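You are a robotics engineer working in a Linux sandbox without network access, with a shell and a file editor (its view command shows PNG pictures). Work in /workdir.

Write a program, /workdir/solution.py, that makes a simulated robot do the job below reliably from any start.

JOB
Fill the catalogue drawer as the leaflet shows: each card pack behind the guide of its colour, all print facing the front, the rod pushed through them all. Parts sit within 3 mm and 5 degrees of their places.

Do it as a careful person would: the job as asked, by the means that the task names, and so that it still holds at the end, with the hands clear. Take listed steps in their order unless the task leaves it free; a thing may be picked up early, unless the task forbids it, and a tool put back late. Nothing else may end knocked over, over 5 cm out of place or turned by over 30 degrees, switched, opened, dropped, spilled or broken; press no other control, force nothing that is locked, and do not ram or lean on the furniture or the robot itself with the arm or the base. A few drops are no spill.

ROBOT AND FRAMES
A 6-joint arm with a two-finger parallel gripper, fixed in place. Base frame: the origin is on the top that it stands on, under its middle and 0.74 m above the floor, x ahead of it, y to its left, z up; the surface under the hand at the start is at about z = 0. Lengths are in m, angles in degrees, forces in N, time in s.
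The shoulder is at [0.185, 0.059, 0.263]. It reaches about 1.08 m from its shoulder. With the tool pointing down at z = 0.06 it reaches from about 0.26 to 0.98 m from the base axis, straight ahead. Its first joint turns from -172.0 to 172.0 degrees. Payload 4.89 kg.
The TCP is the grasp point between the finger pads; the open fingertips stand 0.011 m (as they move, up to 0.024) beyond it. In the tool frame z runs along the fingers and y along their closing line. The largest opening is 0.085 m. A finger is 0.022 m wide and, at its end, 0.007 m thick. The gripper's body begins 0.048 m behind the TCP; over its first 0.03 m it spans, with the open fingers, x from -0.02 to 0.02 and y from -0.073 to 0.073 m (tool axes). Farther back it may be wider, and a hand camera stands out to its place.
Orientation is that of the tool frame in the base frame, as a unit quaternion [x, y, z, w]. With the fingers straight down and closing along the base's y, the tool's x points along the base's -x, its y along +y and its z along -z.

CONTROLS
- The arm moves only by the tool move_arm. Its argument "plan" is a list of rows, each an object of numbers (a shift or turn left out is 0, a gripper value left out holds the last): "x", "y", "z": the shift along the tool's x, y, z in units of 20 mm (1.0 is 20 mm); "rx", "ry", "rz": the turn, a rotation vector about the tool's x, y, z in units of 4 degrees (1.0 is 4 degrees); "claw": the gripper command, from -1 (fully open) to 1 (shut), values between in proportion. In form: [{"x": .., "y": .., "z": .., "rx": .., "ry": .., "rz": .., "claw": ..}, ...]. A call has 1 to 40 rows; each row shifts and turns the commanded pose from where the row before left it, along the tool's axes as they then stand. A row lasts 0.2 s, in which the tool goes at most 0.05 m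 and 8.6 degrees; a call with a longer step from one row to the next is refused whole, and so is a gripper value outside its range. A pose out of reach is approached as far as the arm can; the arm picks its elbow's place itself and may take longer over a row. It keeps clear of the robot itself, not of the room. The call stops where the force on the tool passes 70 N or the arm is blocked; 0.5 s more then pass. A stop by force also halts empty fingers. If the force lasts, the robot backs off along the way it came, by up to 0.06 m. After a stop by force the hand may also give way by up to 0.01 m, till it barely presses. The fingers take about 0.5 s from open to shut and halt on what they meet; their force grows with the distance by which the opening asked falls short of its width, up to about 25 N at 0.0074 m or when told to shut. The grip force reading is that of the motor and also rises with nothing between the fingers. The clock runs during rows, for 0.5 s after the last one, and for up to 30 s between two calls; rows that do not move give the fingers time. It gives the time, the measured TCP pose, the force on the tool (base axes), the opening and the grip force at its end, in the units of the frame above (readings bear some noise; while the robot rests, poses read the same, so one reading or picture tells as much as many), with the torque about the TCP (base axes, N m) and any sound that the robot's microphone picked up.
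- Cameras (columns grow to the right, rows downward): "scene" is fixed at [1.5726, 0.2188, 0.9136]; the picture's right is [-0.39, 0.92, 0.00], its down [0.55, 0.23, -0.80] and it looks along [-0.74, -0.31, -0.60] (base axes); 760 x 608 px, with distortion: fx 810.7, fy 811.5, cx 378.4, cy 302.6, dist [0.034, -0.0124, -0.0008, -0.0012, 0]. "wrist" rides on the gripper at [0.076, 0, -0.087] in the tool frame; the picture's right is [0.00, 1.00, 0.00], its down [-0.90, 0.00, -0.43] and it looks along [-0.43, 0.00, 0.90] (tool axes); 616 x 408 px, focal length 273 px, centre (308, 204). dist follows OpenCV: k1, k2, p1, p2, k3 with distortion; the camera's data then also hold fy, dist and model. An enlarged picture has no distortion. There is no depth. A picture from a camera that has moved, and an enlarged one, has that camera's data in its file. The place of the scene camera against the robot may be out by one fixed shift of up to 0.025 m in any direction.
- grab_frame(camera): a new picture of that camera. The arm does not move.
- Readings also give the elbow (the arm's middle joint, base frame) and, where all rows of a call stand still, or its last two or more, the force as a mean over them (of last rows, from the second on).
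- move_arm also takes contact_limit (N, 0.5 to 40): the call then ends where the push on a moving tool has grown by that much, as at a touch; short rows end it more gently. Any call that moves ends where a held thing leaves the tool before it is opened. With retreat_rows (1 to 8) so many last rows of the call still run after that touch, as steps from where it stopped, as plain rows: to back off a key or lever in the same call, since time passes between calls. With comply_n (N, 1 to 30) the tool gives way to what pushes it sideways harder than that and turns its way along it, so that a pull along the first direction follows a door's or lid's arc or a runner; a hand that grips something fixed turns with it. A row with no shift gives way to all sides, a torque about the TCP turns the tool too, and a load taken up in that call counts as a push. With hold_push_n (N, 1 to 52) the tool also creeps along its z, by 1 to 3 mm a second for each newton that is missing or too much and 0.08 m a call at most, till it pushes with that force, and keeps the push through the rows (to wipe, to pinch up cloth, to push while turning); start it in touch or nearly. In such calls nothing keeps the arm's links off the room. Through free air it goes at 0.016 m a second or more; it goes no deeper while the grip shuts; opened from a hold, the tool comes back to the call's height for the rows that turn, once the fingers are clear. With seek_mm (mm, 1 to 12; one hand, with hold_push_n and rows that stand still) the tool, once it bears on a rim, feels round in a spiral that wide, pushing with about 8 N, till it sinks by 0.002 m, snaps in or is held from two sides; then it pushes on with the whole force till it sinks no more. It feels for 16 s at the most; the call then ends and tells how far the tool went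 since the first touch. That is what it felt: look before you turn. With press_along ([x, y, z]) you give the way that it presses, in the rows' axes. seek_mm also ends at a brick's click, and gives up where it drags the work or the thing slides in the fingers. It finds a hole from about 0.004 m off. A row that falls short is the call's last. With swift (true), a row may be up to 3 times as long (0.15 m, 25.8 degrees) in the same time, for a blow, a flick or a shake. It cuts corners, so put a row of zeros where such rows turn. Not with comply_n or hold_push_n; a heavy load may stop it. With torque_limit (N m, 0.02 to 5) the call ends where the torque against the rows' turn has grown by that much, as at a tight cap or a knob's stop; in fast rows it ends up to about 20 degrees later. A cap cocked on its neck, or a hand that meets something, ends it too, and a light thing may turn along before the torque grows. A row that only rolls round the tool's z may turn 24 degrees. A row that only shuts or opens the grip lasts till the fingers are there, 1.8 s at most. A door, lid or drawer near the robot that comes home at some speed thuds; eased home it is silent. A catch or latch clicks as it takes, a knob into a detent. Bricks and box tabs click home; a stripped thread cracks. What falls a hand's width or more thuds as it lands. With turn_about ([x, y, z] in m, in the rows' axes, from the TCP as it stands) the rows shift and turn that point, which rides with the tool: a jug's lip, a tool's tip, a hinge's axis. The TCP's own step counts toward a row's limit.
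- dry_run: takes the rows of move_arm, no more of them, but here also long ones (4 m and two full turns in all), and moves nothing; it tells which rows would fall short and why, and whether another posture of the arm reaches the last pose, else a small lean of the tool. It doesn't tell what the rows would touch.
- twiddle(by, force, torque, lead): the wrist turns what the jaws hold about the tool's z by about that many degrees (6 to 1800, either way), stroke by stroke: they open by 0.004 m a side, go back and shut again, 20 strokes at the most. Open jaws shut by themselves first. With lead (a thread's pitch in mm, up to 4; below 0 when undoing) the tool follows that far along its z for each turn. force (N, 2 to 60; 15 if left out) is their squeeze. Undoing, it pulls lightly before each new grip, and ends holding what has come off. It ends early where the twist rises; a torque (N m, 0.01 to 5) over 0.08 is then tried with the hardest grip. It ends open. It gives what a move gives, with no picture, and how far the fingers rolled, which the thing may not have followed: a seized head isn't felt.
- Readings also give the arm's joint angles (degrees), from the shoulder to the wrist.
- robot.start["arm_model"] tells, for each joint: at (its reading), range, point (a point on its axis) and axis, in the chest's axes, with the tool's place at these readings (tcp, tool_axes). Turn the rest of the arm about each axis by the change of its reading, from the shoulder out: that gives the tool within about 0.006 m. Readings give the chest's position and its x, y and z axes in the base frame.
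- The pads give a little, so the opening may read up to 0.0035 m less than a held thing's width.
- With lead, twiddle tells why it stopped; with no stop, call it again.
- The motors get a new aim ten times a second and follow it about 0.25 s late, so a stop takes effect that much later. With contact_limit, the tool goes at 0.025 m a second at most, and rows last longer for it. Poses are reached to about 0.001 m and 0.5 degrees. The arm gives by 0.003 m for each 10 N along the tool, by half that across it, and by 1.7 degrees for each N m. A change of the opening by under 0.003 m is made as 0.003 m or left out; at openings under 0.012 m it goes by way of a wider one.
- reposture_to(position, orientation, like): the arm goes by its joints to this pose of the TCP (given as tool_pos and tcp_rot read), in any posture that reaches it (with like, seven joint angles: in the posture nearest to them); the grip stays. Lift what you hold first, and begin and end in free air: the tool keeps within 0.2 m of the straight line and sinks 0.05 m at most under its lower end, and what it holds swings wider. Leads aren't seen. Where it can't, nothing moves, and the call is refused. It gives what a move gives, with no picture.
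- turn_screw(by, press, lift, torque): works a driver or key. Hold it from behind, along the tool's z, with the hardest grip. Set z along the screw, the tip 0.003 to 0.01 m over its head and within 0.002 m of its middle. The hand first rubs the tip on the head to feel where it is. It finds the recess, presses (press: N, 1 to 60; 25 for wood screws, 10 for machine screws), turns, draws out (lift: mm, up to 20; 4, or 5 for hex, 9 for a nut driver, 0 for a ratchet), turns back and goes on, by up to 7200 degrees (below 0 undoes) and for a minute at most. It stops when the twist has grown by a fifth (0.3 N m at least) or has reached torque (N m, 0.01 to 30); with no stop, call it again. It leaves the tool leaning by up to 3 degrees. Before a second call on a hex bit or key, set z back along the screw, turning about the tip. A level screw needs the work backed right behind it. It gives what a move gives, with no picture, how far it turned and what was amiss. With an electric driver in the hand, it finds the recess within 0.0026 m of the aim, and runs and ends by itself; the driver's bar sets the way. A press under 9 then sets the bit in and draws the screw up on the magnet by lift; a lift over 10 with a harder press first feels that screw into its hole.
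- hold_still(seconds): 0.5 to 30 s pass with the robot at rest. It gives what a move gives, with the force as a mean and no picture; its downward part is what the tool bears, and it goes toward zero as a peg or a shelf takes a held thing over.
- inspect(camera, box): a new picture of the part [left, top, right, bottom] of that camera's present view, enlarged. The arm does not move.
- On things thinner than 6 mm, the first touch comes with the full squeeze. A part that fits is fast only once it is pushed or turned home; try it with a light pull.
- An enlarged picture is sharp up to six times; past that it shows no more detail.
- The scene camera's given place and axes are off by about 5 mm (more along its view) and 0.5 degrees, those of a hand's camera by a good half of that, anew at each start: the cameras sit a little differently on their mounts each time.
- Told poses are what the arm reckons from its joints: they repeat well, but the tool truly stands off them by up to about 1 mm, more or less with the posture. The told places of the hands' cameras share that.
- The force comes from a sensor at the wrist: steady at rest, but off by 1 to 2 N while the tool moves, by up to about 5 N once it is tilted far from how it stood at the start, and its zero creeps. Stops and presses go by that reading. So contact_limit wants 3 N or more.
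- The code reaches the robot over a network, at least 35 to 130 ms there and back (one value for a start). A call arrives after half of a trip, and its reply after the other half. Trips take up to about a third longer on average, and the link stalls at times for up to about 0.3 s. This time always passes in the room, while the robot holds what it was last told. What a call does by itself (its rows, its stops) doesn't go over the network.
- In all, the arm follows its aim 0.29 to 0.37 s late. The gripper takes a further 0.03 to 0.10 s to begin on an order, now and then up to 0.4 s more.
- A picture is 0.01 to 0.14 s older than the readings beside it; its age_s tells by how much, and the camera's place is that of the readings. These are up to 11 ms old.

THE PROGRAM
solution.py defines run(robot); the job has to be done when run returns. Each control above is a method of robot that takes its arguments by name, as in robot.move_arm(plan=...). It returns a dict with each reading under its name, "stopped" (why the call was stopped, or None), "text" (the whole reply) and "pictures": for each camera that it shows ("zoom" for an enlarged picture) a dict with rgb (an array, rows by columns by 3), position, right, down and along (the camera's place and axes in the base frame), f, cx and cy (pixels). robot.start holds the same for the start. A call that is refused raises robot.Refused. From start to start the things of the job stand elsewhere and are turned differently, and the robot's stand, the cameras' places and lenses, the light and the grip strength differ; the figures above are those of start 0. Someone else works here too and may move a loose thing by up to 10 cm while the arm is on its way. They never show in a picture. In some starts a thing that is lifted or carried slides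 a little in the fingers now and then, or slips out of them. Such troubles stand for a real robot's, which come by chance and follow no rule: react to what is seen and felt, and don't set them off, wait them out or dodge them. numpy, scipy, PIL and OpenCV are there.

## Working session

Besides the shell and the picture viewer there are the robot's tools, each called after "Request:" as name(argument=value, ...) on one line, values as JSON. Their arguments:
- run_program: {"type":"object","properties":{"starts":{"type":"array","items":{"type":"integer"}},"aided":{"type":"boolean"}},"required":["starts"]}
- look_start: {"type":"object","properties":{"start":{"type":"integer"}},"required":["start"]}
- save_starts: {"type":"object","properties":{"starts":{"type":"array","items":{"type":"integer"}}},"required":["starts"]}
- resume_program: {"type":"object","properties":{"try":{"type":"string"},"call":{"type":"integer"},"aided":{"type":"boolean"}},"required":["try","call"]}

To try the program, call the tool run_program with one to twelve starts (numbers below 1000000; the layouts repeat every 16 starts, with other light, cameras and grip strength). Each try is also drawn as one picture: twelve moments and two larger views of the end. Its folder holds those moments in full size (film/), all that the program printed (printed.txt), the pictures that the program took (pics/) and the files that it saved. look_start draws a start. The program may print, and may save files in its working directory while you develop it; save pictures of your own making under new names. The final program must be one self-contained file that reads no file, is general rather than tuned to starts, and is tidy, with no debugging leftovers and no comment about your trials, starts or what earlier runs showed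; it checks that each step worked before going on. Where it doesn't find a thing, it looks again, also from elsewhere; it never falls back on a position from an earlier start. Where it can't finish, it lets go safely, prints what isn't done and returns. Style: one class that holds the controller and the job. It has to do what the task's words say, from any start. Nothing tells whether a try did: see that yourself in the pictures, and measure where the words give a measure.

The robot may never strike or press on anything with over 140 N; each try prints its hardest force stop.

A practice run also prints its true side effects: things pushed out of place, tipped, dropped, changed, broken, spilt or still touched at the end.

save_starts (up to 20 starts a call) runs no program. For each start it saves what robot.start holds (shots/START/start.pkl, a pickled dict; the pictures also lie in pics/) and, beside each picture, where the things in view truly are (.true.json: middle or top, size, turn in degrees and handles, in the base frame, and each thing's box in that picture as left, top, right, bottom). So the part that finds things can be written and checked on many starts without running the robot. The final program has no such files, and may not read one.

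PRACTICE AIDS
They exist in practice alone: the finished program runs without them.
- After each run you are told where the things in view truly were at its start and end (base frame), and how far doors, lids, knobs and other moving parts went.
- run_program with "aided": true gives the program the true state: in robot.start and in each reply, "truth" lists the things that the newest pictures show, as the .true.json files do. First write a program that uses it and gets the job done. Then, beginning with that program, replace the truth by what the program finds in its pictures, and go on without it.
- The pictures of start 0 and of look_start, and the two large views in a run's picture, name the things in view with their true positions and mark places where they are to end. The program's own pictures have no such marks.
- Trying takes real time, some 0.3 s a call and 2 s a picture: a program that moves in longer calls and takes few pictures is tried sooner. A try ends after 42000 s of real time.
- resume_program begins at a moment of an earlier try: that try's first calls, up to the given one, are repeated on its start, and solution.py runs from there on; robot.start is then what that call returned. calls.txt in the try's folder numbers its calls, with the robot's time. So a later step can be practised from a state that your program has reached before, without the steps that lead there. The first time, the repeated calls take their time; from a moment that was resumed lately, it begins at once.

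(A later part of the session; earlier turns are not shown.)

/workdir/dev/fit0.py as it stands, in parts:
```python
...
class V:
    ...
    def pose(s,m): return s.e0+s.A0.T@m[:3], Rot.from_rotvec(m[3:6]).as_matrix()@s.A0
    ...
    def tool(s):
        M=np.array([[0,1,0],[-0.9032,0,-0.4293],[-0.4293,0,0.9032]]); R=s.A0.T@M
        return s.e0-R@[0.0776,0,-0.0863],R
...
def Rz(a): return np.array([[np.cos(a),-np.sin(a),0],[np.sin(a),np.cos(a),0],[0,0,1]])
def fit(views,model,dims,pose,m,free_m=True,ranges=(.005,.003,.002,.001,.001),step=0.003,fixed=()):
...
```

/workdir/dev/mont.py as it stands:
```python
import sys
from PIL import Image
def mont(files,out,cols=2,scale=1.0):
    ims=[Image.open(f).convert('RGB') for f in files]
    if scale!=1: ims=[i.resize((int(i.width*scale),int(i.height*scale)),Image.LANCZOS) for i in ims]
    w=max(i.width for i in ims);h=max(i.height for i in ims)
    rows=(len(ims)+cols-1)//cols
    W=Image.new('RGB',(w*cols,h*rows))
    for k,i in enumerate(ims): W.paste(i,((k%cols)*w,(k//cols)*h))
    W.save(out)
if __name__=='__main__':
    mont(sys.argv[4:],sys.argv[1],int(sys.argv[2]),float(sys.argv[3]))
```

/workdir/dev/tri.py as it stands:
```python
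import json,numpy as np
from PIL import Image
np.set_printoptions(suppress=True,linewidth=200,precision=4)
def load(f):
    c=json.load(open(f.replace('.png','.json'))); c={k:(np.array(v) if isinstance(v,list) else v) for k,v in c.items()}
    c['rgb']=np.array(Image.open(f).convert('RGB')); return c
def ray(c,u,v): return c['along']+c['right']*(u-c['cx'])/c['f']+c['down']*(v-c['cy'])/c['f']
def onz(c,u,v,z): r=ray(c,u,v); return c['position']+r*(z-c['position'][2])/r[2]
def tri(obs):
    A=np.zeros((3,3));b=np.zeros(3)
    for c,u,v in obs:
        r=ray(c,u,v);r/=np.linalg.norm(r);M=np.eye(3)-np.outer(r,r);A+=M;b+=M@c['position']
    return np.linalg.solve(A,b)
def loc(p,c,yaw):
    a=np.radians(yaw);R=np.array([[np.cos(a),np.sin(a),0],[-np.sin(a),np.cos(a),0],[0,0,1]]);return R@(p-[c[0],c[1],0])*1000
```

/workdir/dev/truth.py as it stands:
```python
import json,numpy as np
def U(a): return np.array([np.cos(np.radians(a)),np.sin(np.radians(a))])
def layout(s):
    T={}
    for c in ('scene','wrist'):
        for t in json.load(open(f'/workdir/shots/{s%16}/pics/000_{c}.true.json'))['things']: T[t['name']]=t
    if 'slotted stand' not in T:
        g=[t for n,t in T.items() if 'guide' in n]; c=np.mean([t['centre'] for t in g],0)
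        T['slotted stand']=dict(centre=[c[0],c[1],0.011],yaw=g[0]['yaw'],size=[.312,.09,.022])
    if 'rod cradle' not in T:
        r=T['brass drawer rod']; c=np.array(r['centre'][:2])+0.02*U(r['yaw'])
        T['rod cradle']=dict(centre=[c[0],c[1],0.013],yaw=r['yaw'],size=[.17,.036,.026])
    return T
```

View /workdir/pics/a.png

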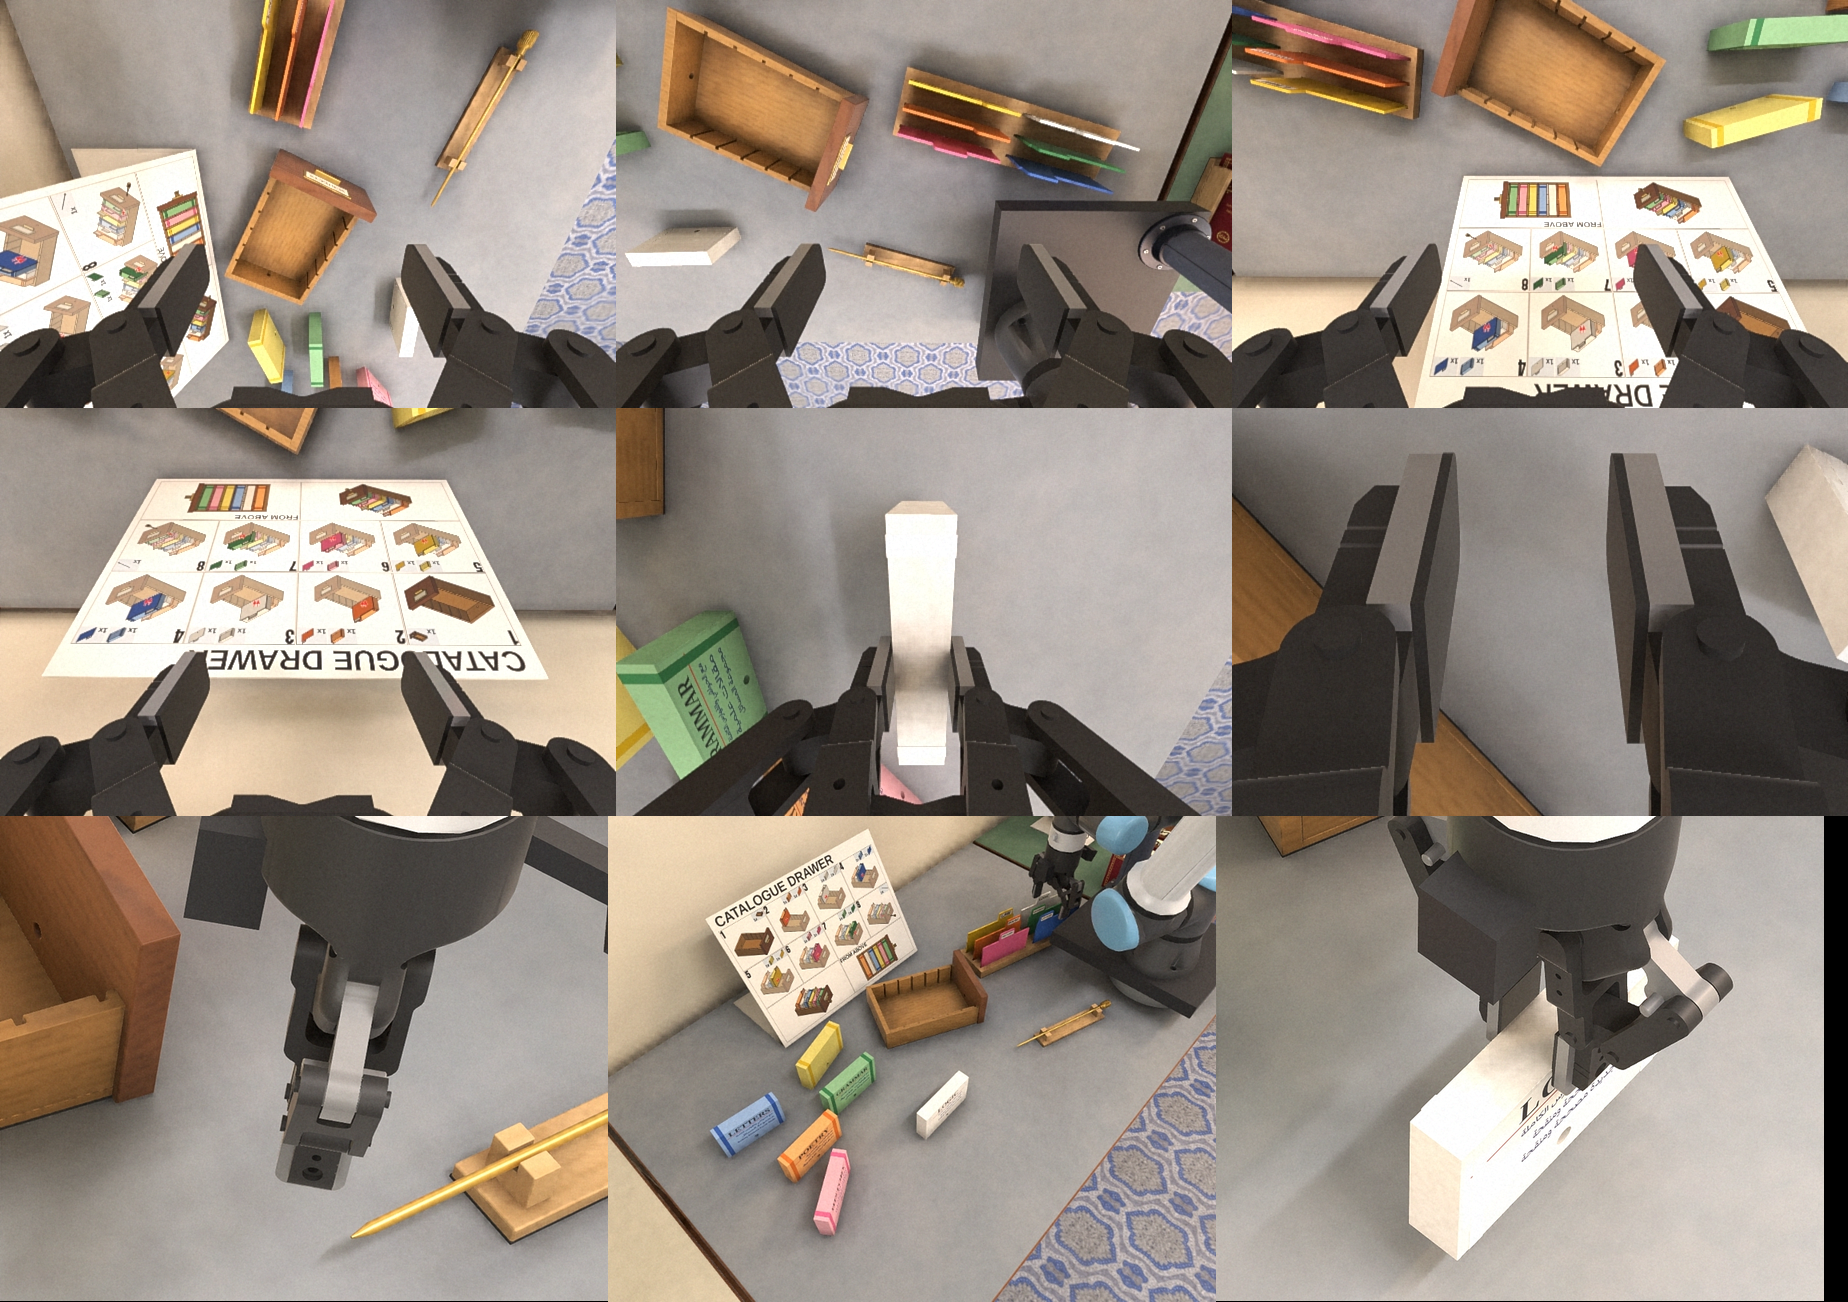

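```bash
cd /workdir/dev && python3 - <<'EOF'
from fit0 import *
import fit0
fit0.hand=lambda w:np.array([[[-.014,.04,-.03],[.014,.07,.026]],[[-.014,-.07,-.03],[.014,-.04,.026]]])
L0=lambda n:load(f'/workdir/runs/006_start6/pics/{n}.png')
dims=dict(xb0=-118,xb1=-108,xf0=94.4,xf1=110.2,yo=73,yi=64,yg=68,yf=77,h=52.3,H=88,zf=6.8,g0=-76.5,pitch=33,gw=4.2,z0=0)
x,ims=fit([V(L0(n)) for n in ('036_wrist','039_wrist','042_wrist','044_wrist','000_wrist')],drawer,dims,[0.462,-0.324,np.radians(153)],np.zeros(6),fixed=tuple(dims),ranges=(.008,.005,.004,.003,.002,.002))
m=x[3:9]
def L(n):
    c=L0(n); v=V(c); e,A=v.pose(m); c=dict(c,position=e,right=A[0],down=A[1],along=A[2]); c['v']=v; return c
a,b,c,d=L('036_wrist'),L('039_wrist'),L('042_wrist'),L('046_wrist')
print('leaf bottom',tri([(c,1464-1232,177),(d,157,479-408),(a,196,150)]),tri([(c,1731-1232,176),(d,446,480-408)]))
for z in (.26,.265): print('leaf top',onz(d,42,676-408,z),onz(d,548,680-408,z))
print('leaf foot',onz(a,71,149,0.002), 'wall',onz(d,20,608-408,0),onz(d,600,611-408,0))
for z in (.06,.07,.08,.09,.1): print('plate',z,onz(b,995-616,201,z),onz(b,1000-616,212,z),onz(b,1200-616,213,z),onz(b,1172-616,240,z))
f=L('033_zoom'); tp,tR=f['v'].tool()
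def onplane(c,u,v,p0,n): r=ray(c,u,v); return c['position']+r*((p0-c['position'])@n)/(r@n)
for n,u,v,xx in [('tip in',1455,453,.011),('tip out',1409,454,.011),('pad top',1365,603,.011),('knuckle',1399,486,.007),('knuckle',1370,486,.007),('knuckle',1352,500,.007),('link',1282,640,.0135)]:
    print(n,((onplane(f,u-1232,v-408,tp+tR[:,0]*xx,tR[:,0])-tp)@tR*1000).round(1))
g=L0('032_zoom')
for n,u,v in [('tip',283,1180),('tip',346,1187),('box',184,917),('box',262,929),('box',201,818)]:
    yy=-0.019 if n=='tip' else -0.02
    print(n,[((onplane(g,u/.8,(v-816)/.8,tp+tR[:,1]*y,tR[:,1])-tp)@tR*1000).round(1) for y in (yy,-yy)])
from mont import mont
mont([f'../runs/006_start6/pics/{n}.png' for n in ('051_wrist','059_wrist')],'../pics/a.png')
EOF
```

```text
pose [ 0.4612 -0.3238] 153.38506933295872 mount [1.7767 3.9482 1.6026] [-0.2396  0.1536  0.0693]
{}
mad mm [0.37, 0.33, 0.17, 0.25, 0.22]
leaf bottom [ 0.3301 -0.4722  0.0073] [ 0.7508 -0.4714  0.0056]
leaf top [ 0.323  -0.6266  0.26  ] [ 0.7556 -0.6278  0.26  ]
leaf top [ 0.3292 -0.6225  0.265 ] [ 0.7502 -0.6238  0.265 ]
leaf foot [ 0.3303 -0.6664  0.002 ] wall [ 0.0283 -0.6826  0.    ] [ 1.0741 -0.6833  0.    ]
plate 0.06 [ 0.149  -0.2108  0.06  ] [ 0.1398 -0.1931  0.06  ] [-0.1515 -0.1925  0.06  ] [-0.1288 -0.146   0.06  ]
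plate 0.07 [ 0.1518 -0.2153  0.07  ] [ 0.1428 -0.1982  0.07  ] [-0.1403 -0.1976  0.07  ] [-0.1182 -0.1524  0.07  ]
plate 0.08 [ 0.1547 -0.2199  0.08  ] [ 0.1459 -0.2032  0.08  ] [-0.129  -0.2026  0.08  ] [-0.1076 -0.1588  0.08  ]
plate 0.09 [ 0.1575 -0.2245  0.09  ] [ 0.149  -0.2083  0.09  ] [-0.1177 -0.2077  0.09  ] [-0.0969 -0.1652  0.09  ]
plate 0.1 [ 0.1603 -0.229   0.1   ] [ 0.1521 -0.2134  0.1   ] [-0.1065 -0.2128  0.1   ] [-0.0863 -0.1715  0.1   ]
tip in [ 11.  -11.4  20.7]
tip out [ 11.  -18.3  20.4]
pad top [ 11.  -18.3 -13.1]
knuckle [  7.  -19.7  17.8]
knuckle [  7.  -24.   17.7]
knuckle [  7.  -25.9  14. ]
link [ 13.5 -24.9 -21.8]
tip [array([  3.9, -19. ,  63.2]), array([ 1.5, 19. , 17.7])]
tip [array([ 24.8, -19. ,  61. ]), array([21.2, 19. , 15.5])]
box [array([-44.7, -20. , -51.8]), array([-44.3,  20. , -92.8])]
box [array([-20.6, -20. , -52.3]), array([-21.7,  20. , -93.3])]
box [array([-45. , -20. , -94.2]), array([ -44.7,   20. , -132.6])]
```

View /workdir/pics/a.png

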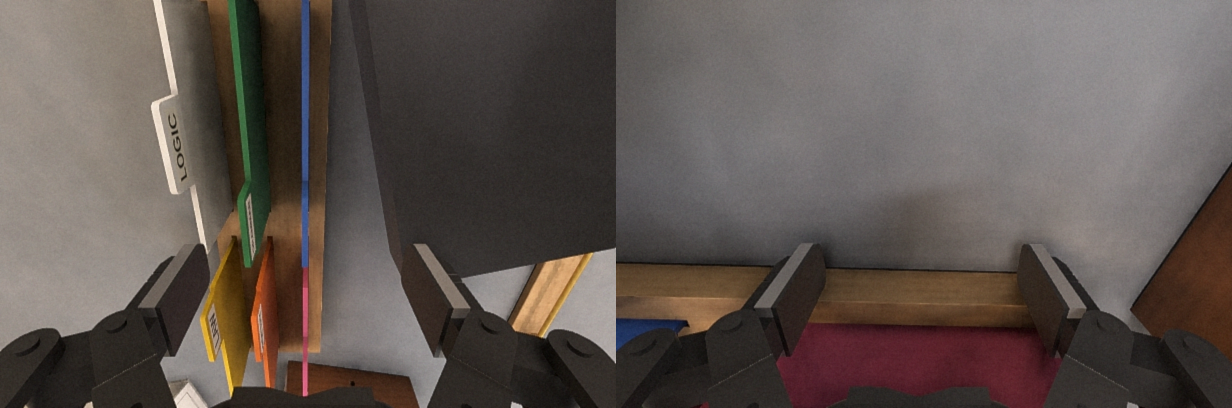

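```bash
cd /workdir/dev && python3 - <<'EOF'
from fit0 import *
from truth import *
m=np.r_[np.array([1.7767,3.9482,1.6026])/1000,np.radians([-0.2396,0.1536,0.0693])]
def L(n):
    c=load(f'/workdir/runs/006_start6/pics/{n}.png'); v=V(c); e,A=v.pose(m); return dict(c,position=e,right=A[0],down=A[1],along=A[2])
a=L('051_wrist')
for z in (.06,.08,.1,.12): print(z,onz(a,372,10,z),onz(a,403,235,z),onz(a,351,10,z),onz(a,600,251,z))
S={}
for s in range(16):
    T=layout(s)
    for cam in ('scene','wrist'):
        c=load(f'/workdir/shots/{s}/pics/000_{cam}.png'); im=cv2.GaussianBlur(c['rgb'].astype(np.float32),(0,0),0.7); h,w=im.shape[:2]
        def col(P):
            q=(P-c['position'])@np.array([c['right'],c['down'],c['along']]).T; u=(c['cx']+c['f']*q[:,0]/q[:,2]).astype(int); v=(c['cy']+c['f']*q[:,1]/q[:,2]).astype(int)
            k=(u>=0)&(u<w)&(v>=0)&(v<h)&(q[:,2]>0)
            if cam=='wrist': k&=(v<240)|((abs(u-308)<90)&(v<380))
            return np.median(im[v[k],u[k]],0) if k.sum()>=min(len(P)*.7,30) else None
        g=np.mgrid[0.2:1:.02,-.45:0:.02].reshape(2,-1).T; tab=col(np.c_[g,0*g[:,0]])
        if tab is None: continue
        S.setdefault('table '+cam,[]).append(tab)
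        for n,t in T.items():
            W=lambda l:np.array(l)@Rz(np.radians(t['yaw'])).T+[*t['centre'][:2],0]
            xs=np.linspace(-.03,.03,9)
            if 'pack' in n: d={n:[(x,0,.075) for x in xs],n+' side':[(x,0,.04) for x in xs]}
            elif 'guide' in n: d={n:[(x,0,.068) for x in xs]}
            elif 'catal' in n: d={'floor':[(x,0,.007) for x in xs],'front':[(.102,x,.088) for x in xs],'frontside':[(.094,x,.06) for x in xs]}
            elif 'cradle' in n: d={n:[(x,y,.008) for x in xs for y in (-.01,.01)]}
            elif 'leaf' in n: d={n:[(x*5,-.05,.08) for x in xs]}
            else: continue
            for k,l in d.items():
                r=col(W(l))
                if r is not None:
                    hsv=cv2.cvtColor((r/tab)[None,None].astype(np.float32),cv2.COLOR_RGB2HSV)[0,0]; S.setdefault(k,[]).append(hsv)
for k,l in S.items():
    q=np.percentile(l,[8,50,92],axis=0).T; print('%-24s'%k,len(l),' '.join('[%.2f %.2f %.2f]'%tuple(a) if a[2]<9 else '[%.0f %.0f %.0f]'%tuple(a) for a in q))
EOF
```

```text
0.06 [ 0.0165 -0.2036  0.06  ] [ 0.1459 -0.2036  0.06  ] [ 0.0139 -0.2132  0.06  ] [ 0.1938 -0.0737  0.06  ]
0.08 [ 0.0189 -0.2082  0.08  ] [ 0.1318 -0.2082  0.08  ] [ 0.0167 -0.2166  0.08  ] [ 0.1736 -0.0949  0.08  ]
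0.1 [ 0.0213 -0.2128  0.1   ] [ 0.1177 -0.2129  0.1   ] [ 0.0194 -0.22    0.1   ] [ 0.1534 -0.1161  0.1   ]
0.12 [ 0.0238 -0.2175  0.12  ] [ 0.1037 -0.2175  0.12  ] [ 0.0222 -0.2234  0.12  ] [ 0.1333 -0.1373  0.12  ]
table scene              16 [94 109 127] [92 106 129] [91 106 128]
floor                    31 [30 32 34] [0.51 0.55 0.58] [1.10 1.21 1.30]
front                    26 [10 23 25] [0.18 0.51 0.67] [0.67 0.94 1.05]
frontside                26 [24 25 31] [0.46 0.63 0.73] [0.55 0.73 1.08]
green card pack          22 [112 123 144] [0.18 0.25 0.27] [0.85 1.46 1.55]
green card pack side     24 [106 126 133] [0.23 0.26 0.29] [0.96 1.22 1.58]
green guide board        17 [113 145 220] [0.10 0.32 0.51] [0.44 0.82 1.10]
pink card pack           26 [330 346 354] [0.12 0.22 0.26] [1.50 1.81 1.96]
pink card pack side      28 [325 346 354] [0.21 0.25 0.31] [1.17 1.72 1.95]
pink guide board         19 [16 341 352] [0.53 0.58 0.71] [0.73 1.34 1.46]
yellow card pack         20 [51 52 61] [0.29 0.45 0.50] [1.27 1.77 1.86]
yellow card pack side    21 [47 53 55] [0.43 0.47 0.54] [0.96 1.49 1.81]
yellow guide board       19 [37 42 46] [0.14 0.78 0.89] [0.62 0.89 1.12]
blue card pack           17 [212 214 216] [0.26 0.32 0.36] [1.17 1.71 1.78]
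blue card pack side      18 [213 215 222] [0.28 0.35 0.39] [1.13 1.41 1.67]
blue guide board         17 [218 221 223] [0.21 0.67 0.70] [0.72 1.03 1.29]
white card pack          28 [43 82 207] [0.02 0.05 0.11] [0.95 1.85 2.04]
white card pack side     28 [36 95 206] [0.01 0.05 0.11] [1.06 1.76 2.02]
white guide board        17 [32 114 220] [0.03 0.12 0.22] [0.71 0.93 1.22]
orange card pack         23 [29 31 43] [0.31 0.52 0.54] [1.08 1.76 1.93]
orange card pack side    24 [27 30 32] [0.50 0.53 0.57] [1.23 1.50 1.97]
orange guide board       19 [15 20 39] [0.72 0.81 0.90] [0.60 0.80 1.00]
leaflet                  13 [28 42 223] [0.01 0.05 0.13] [1.47 1.81 1.88]
rod cradle               21 [26 33 36] [0.15 0.36 0.44] [0.98 1.19 1.42]
table wrist              16 [108 123 160] [103 124 150] [97 122 143]
```

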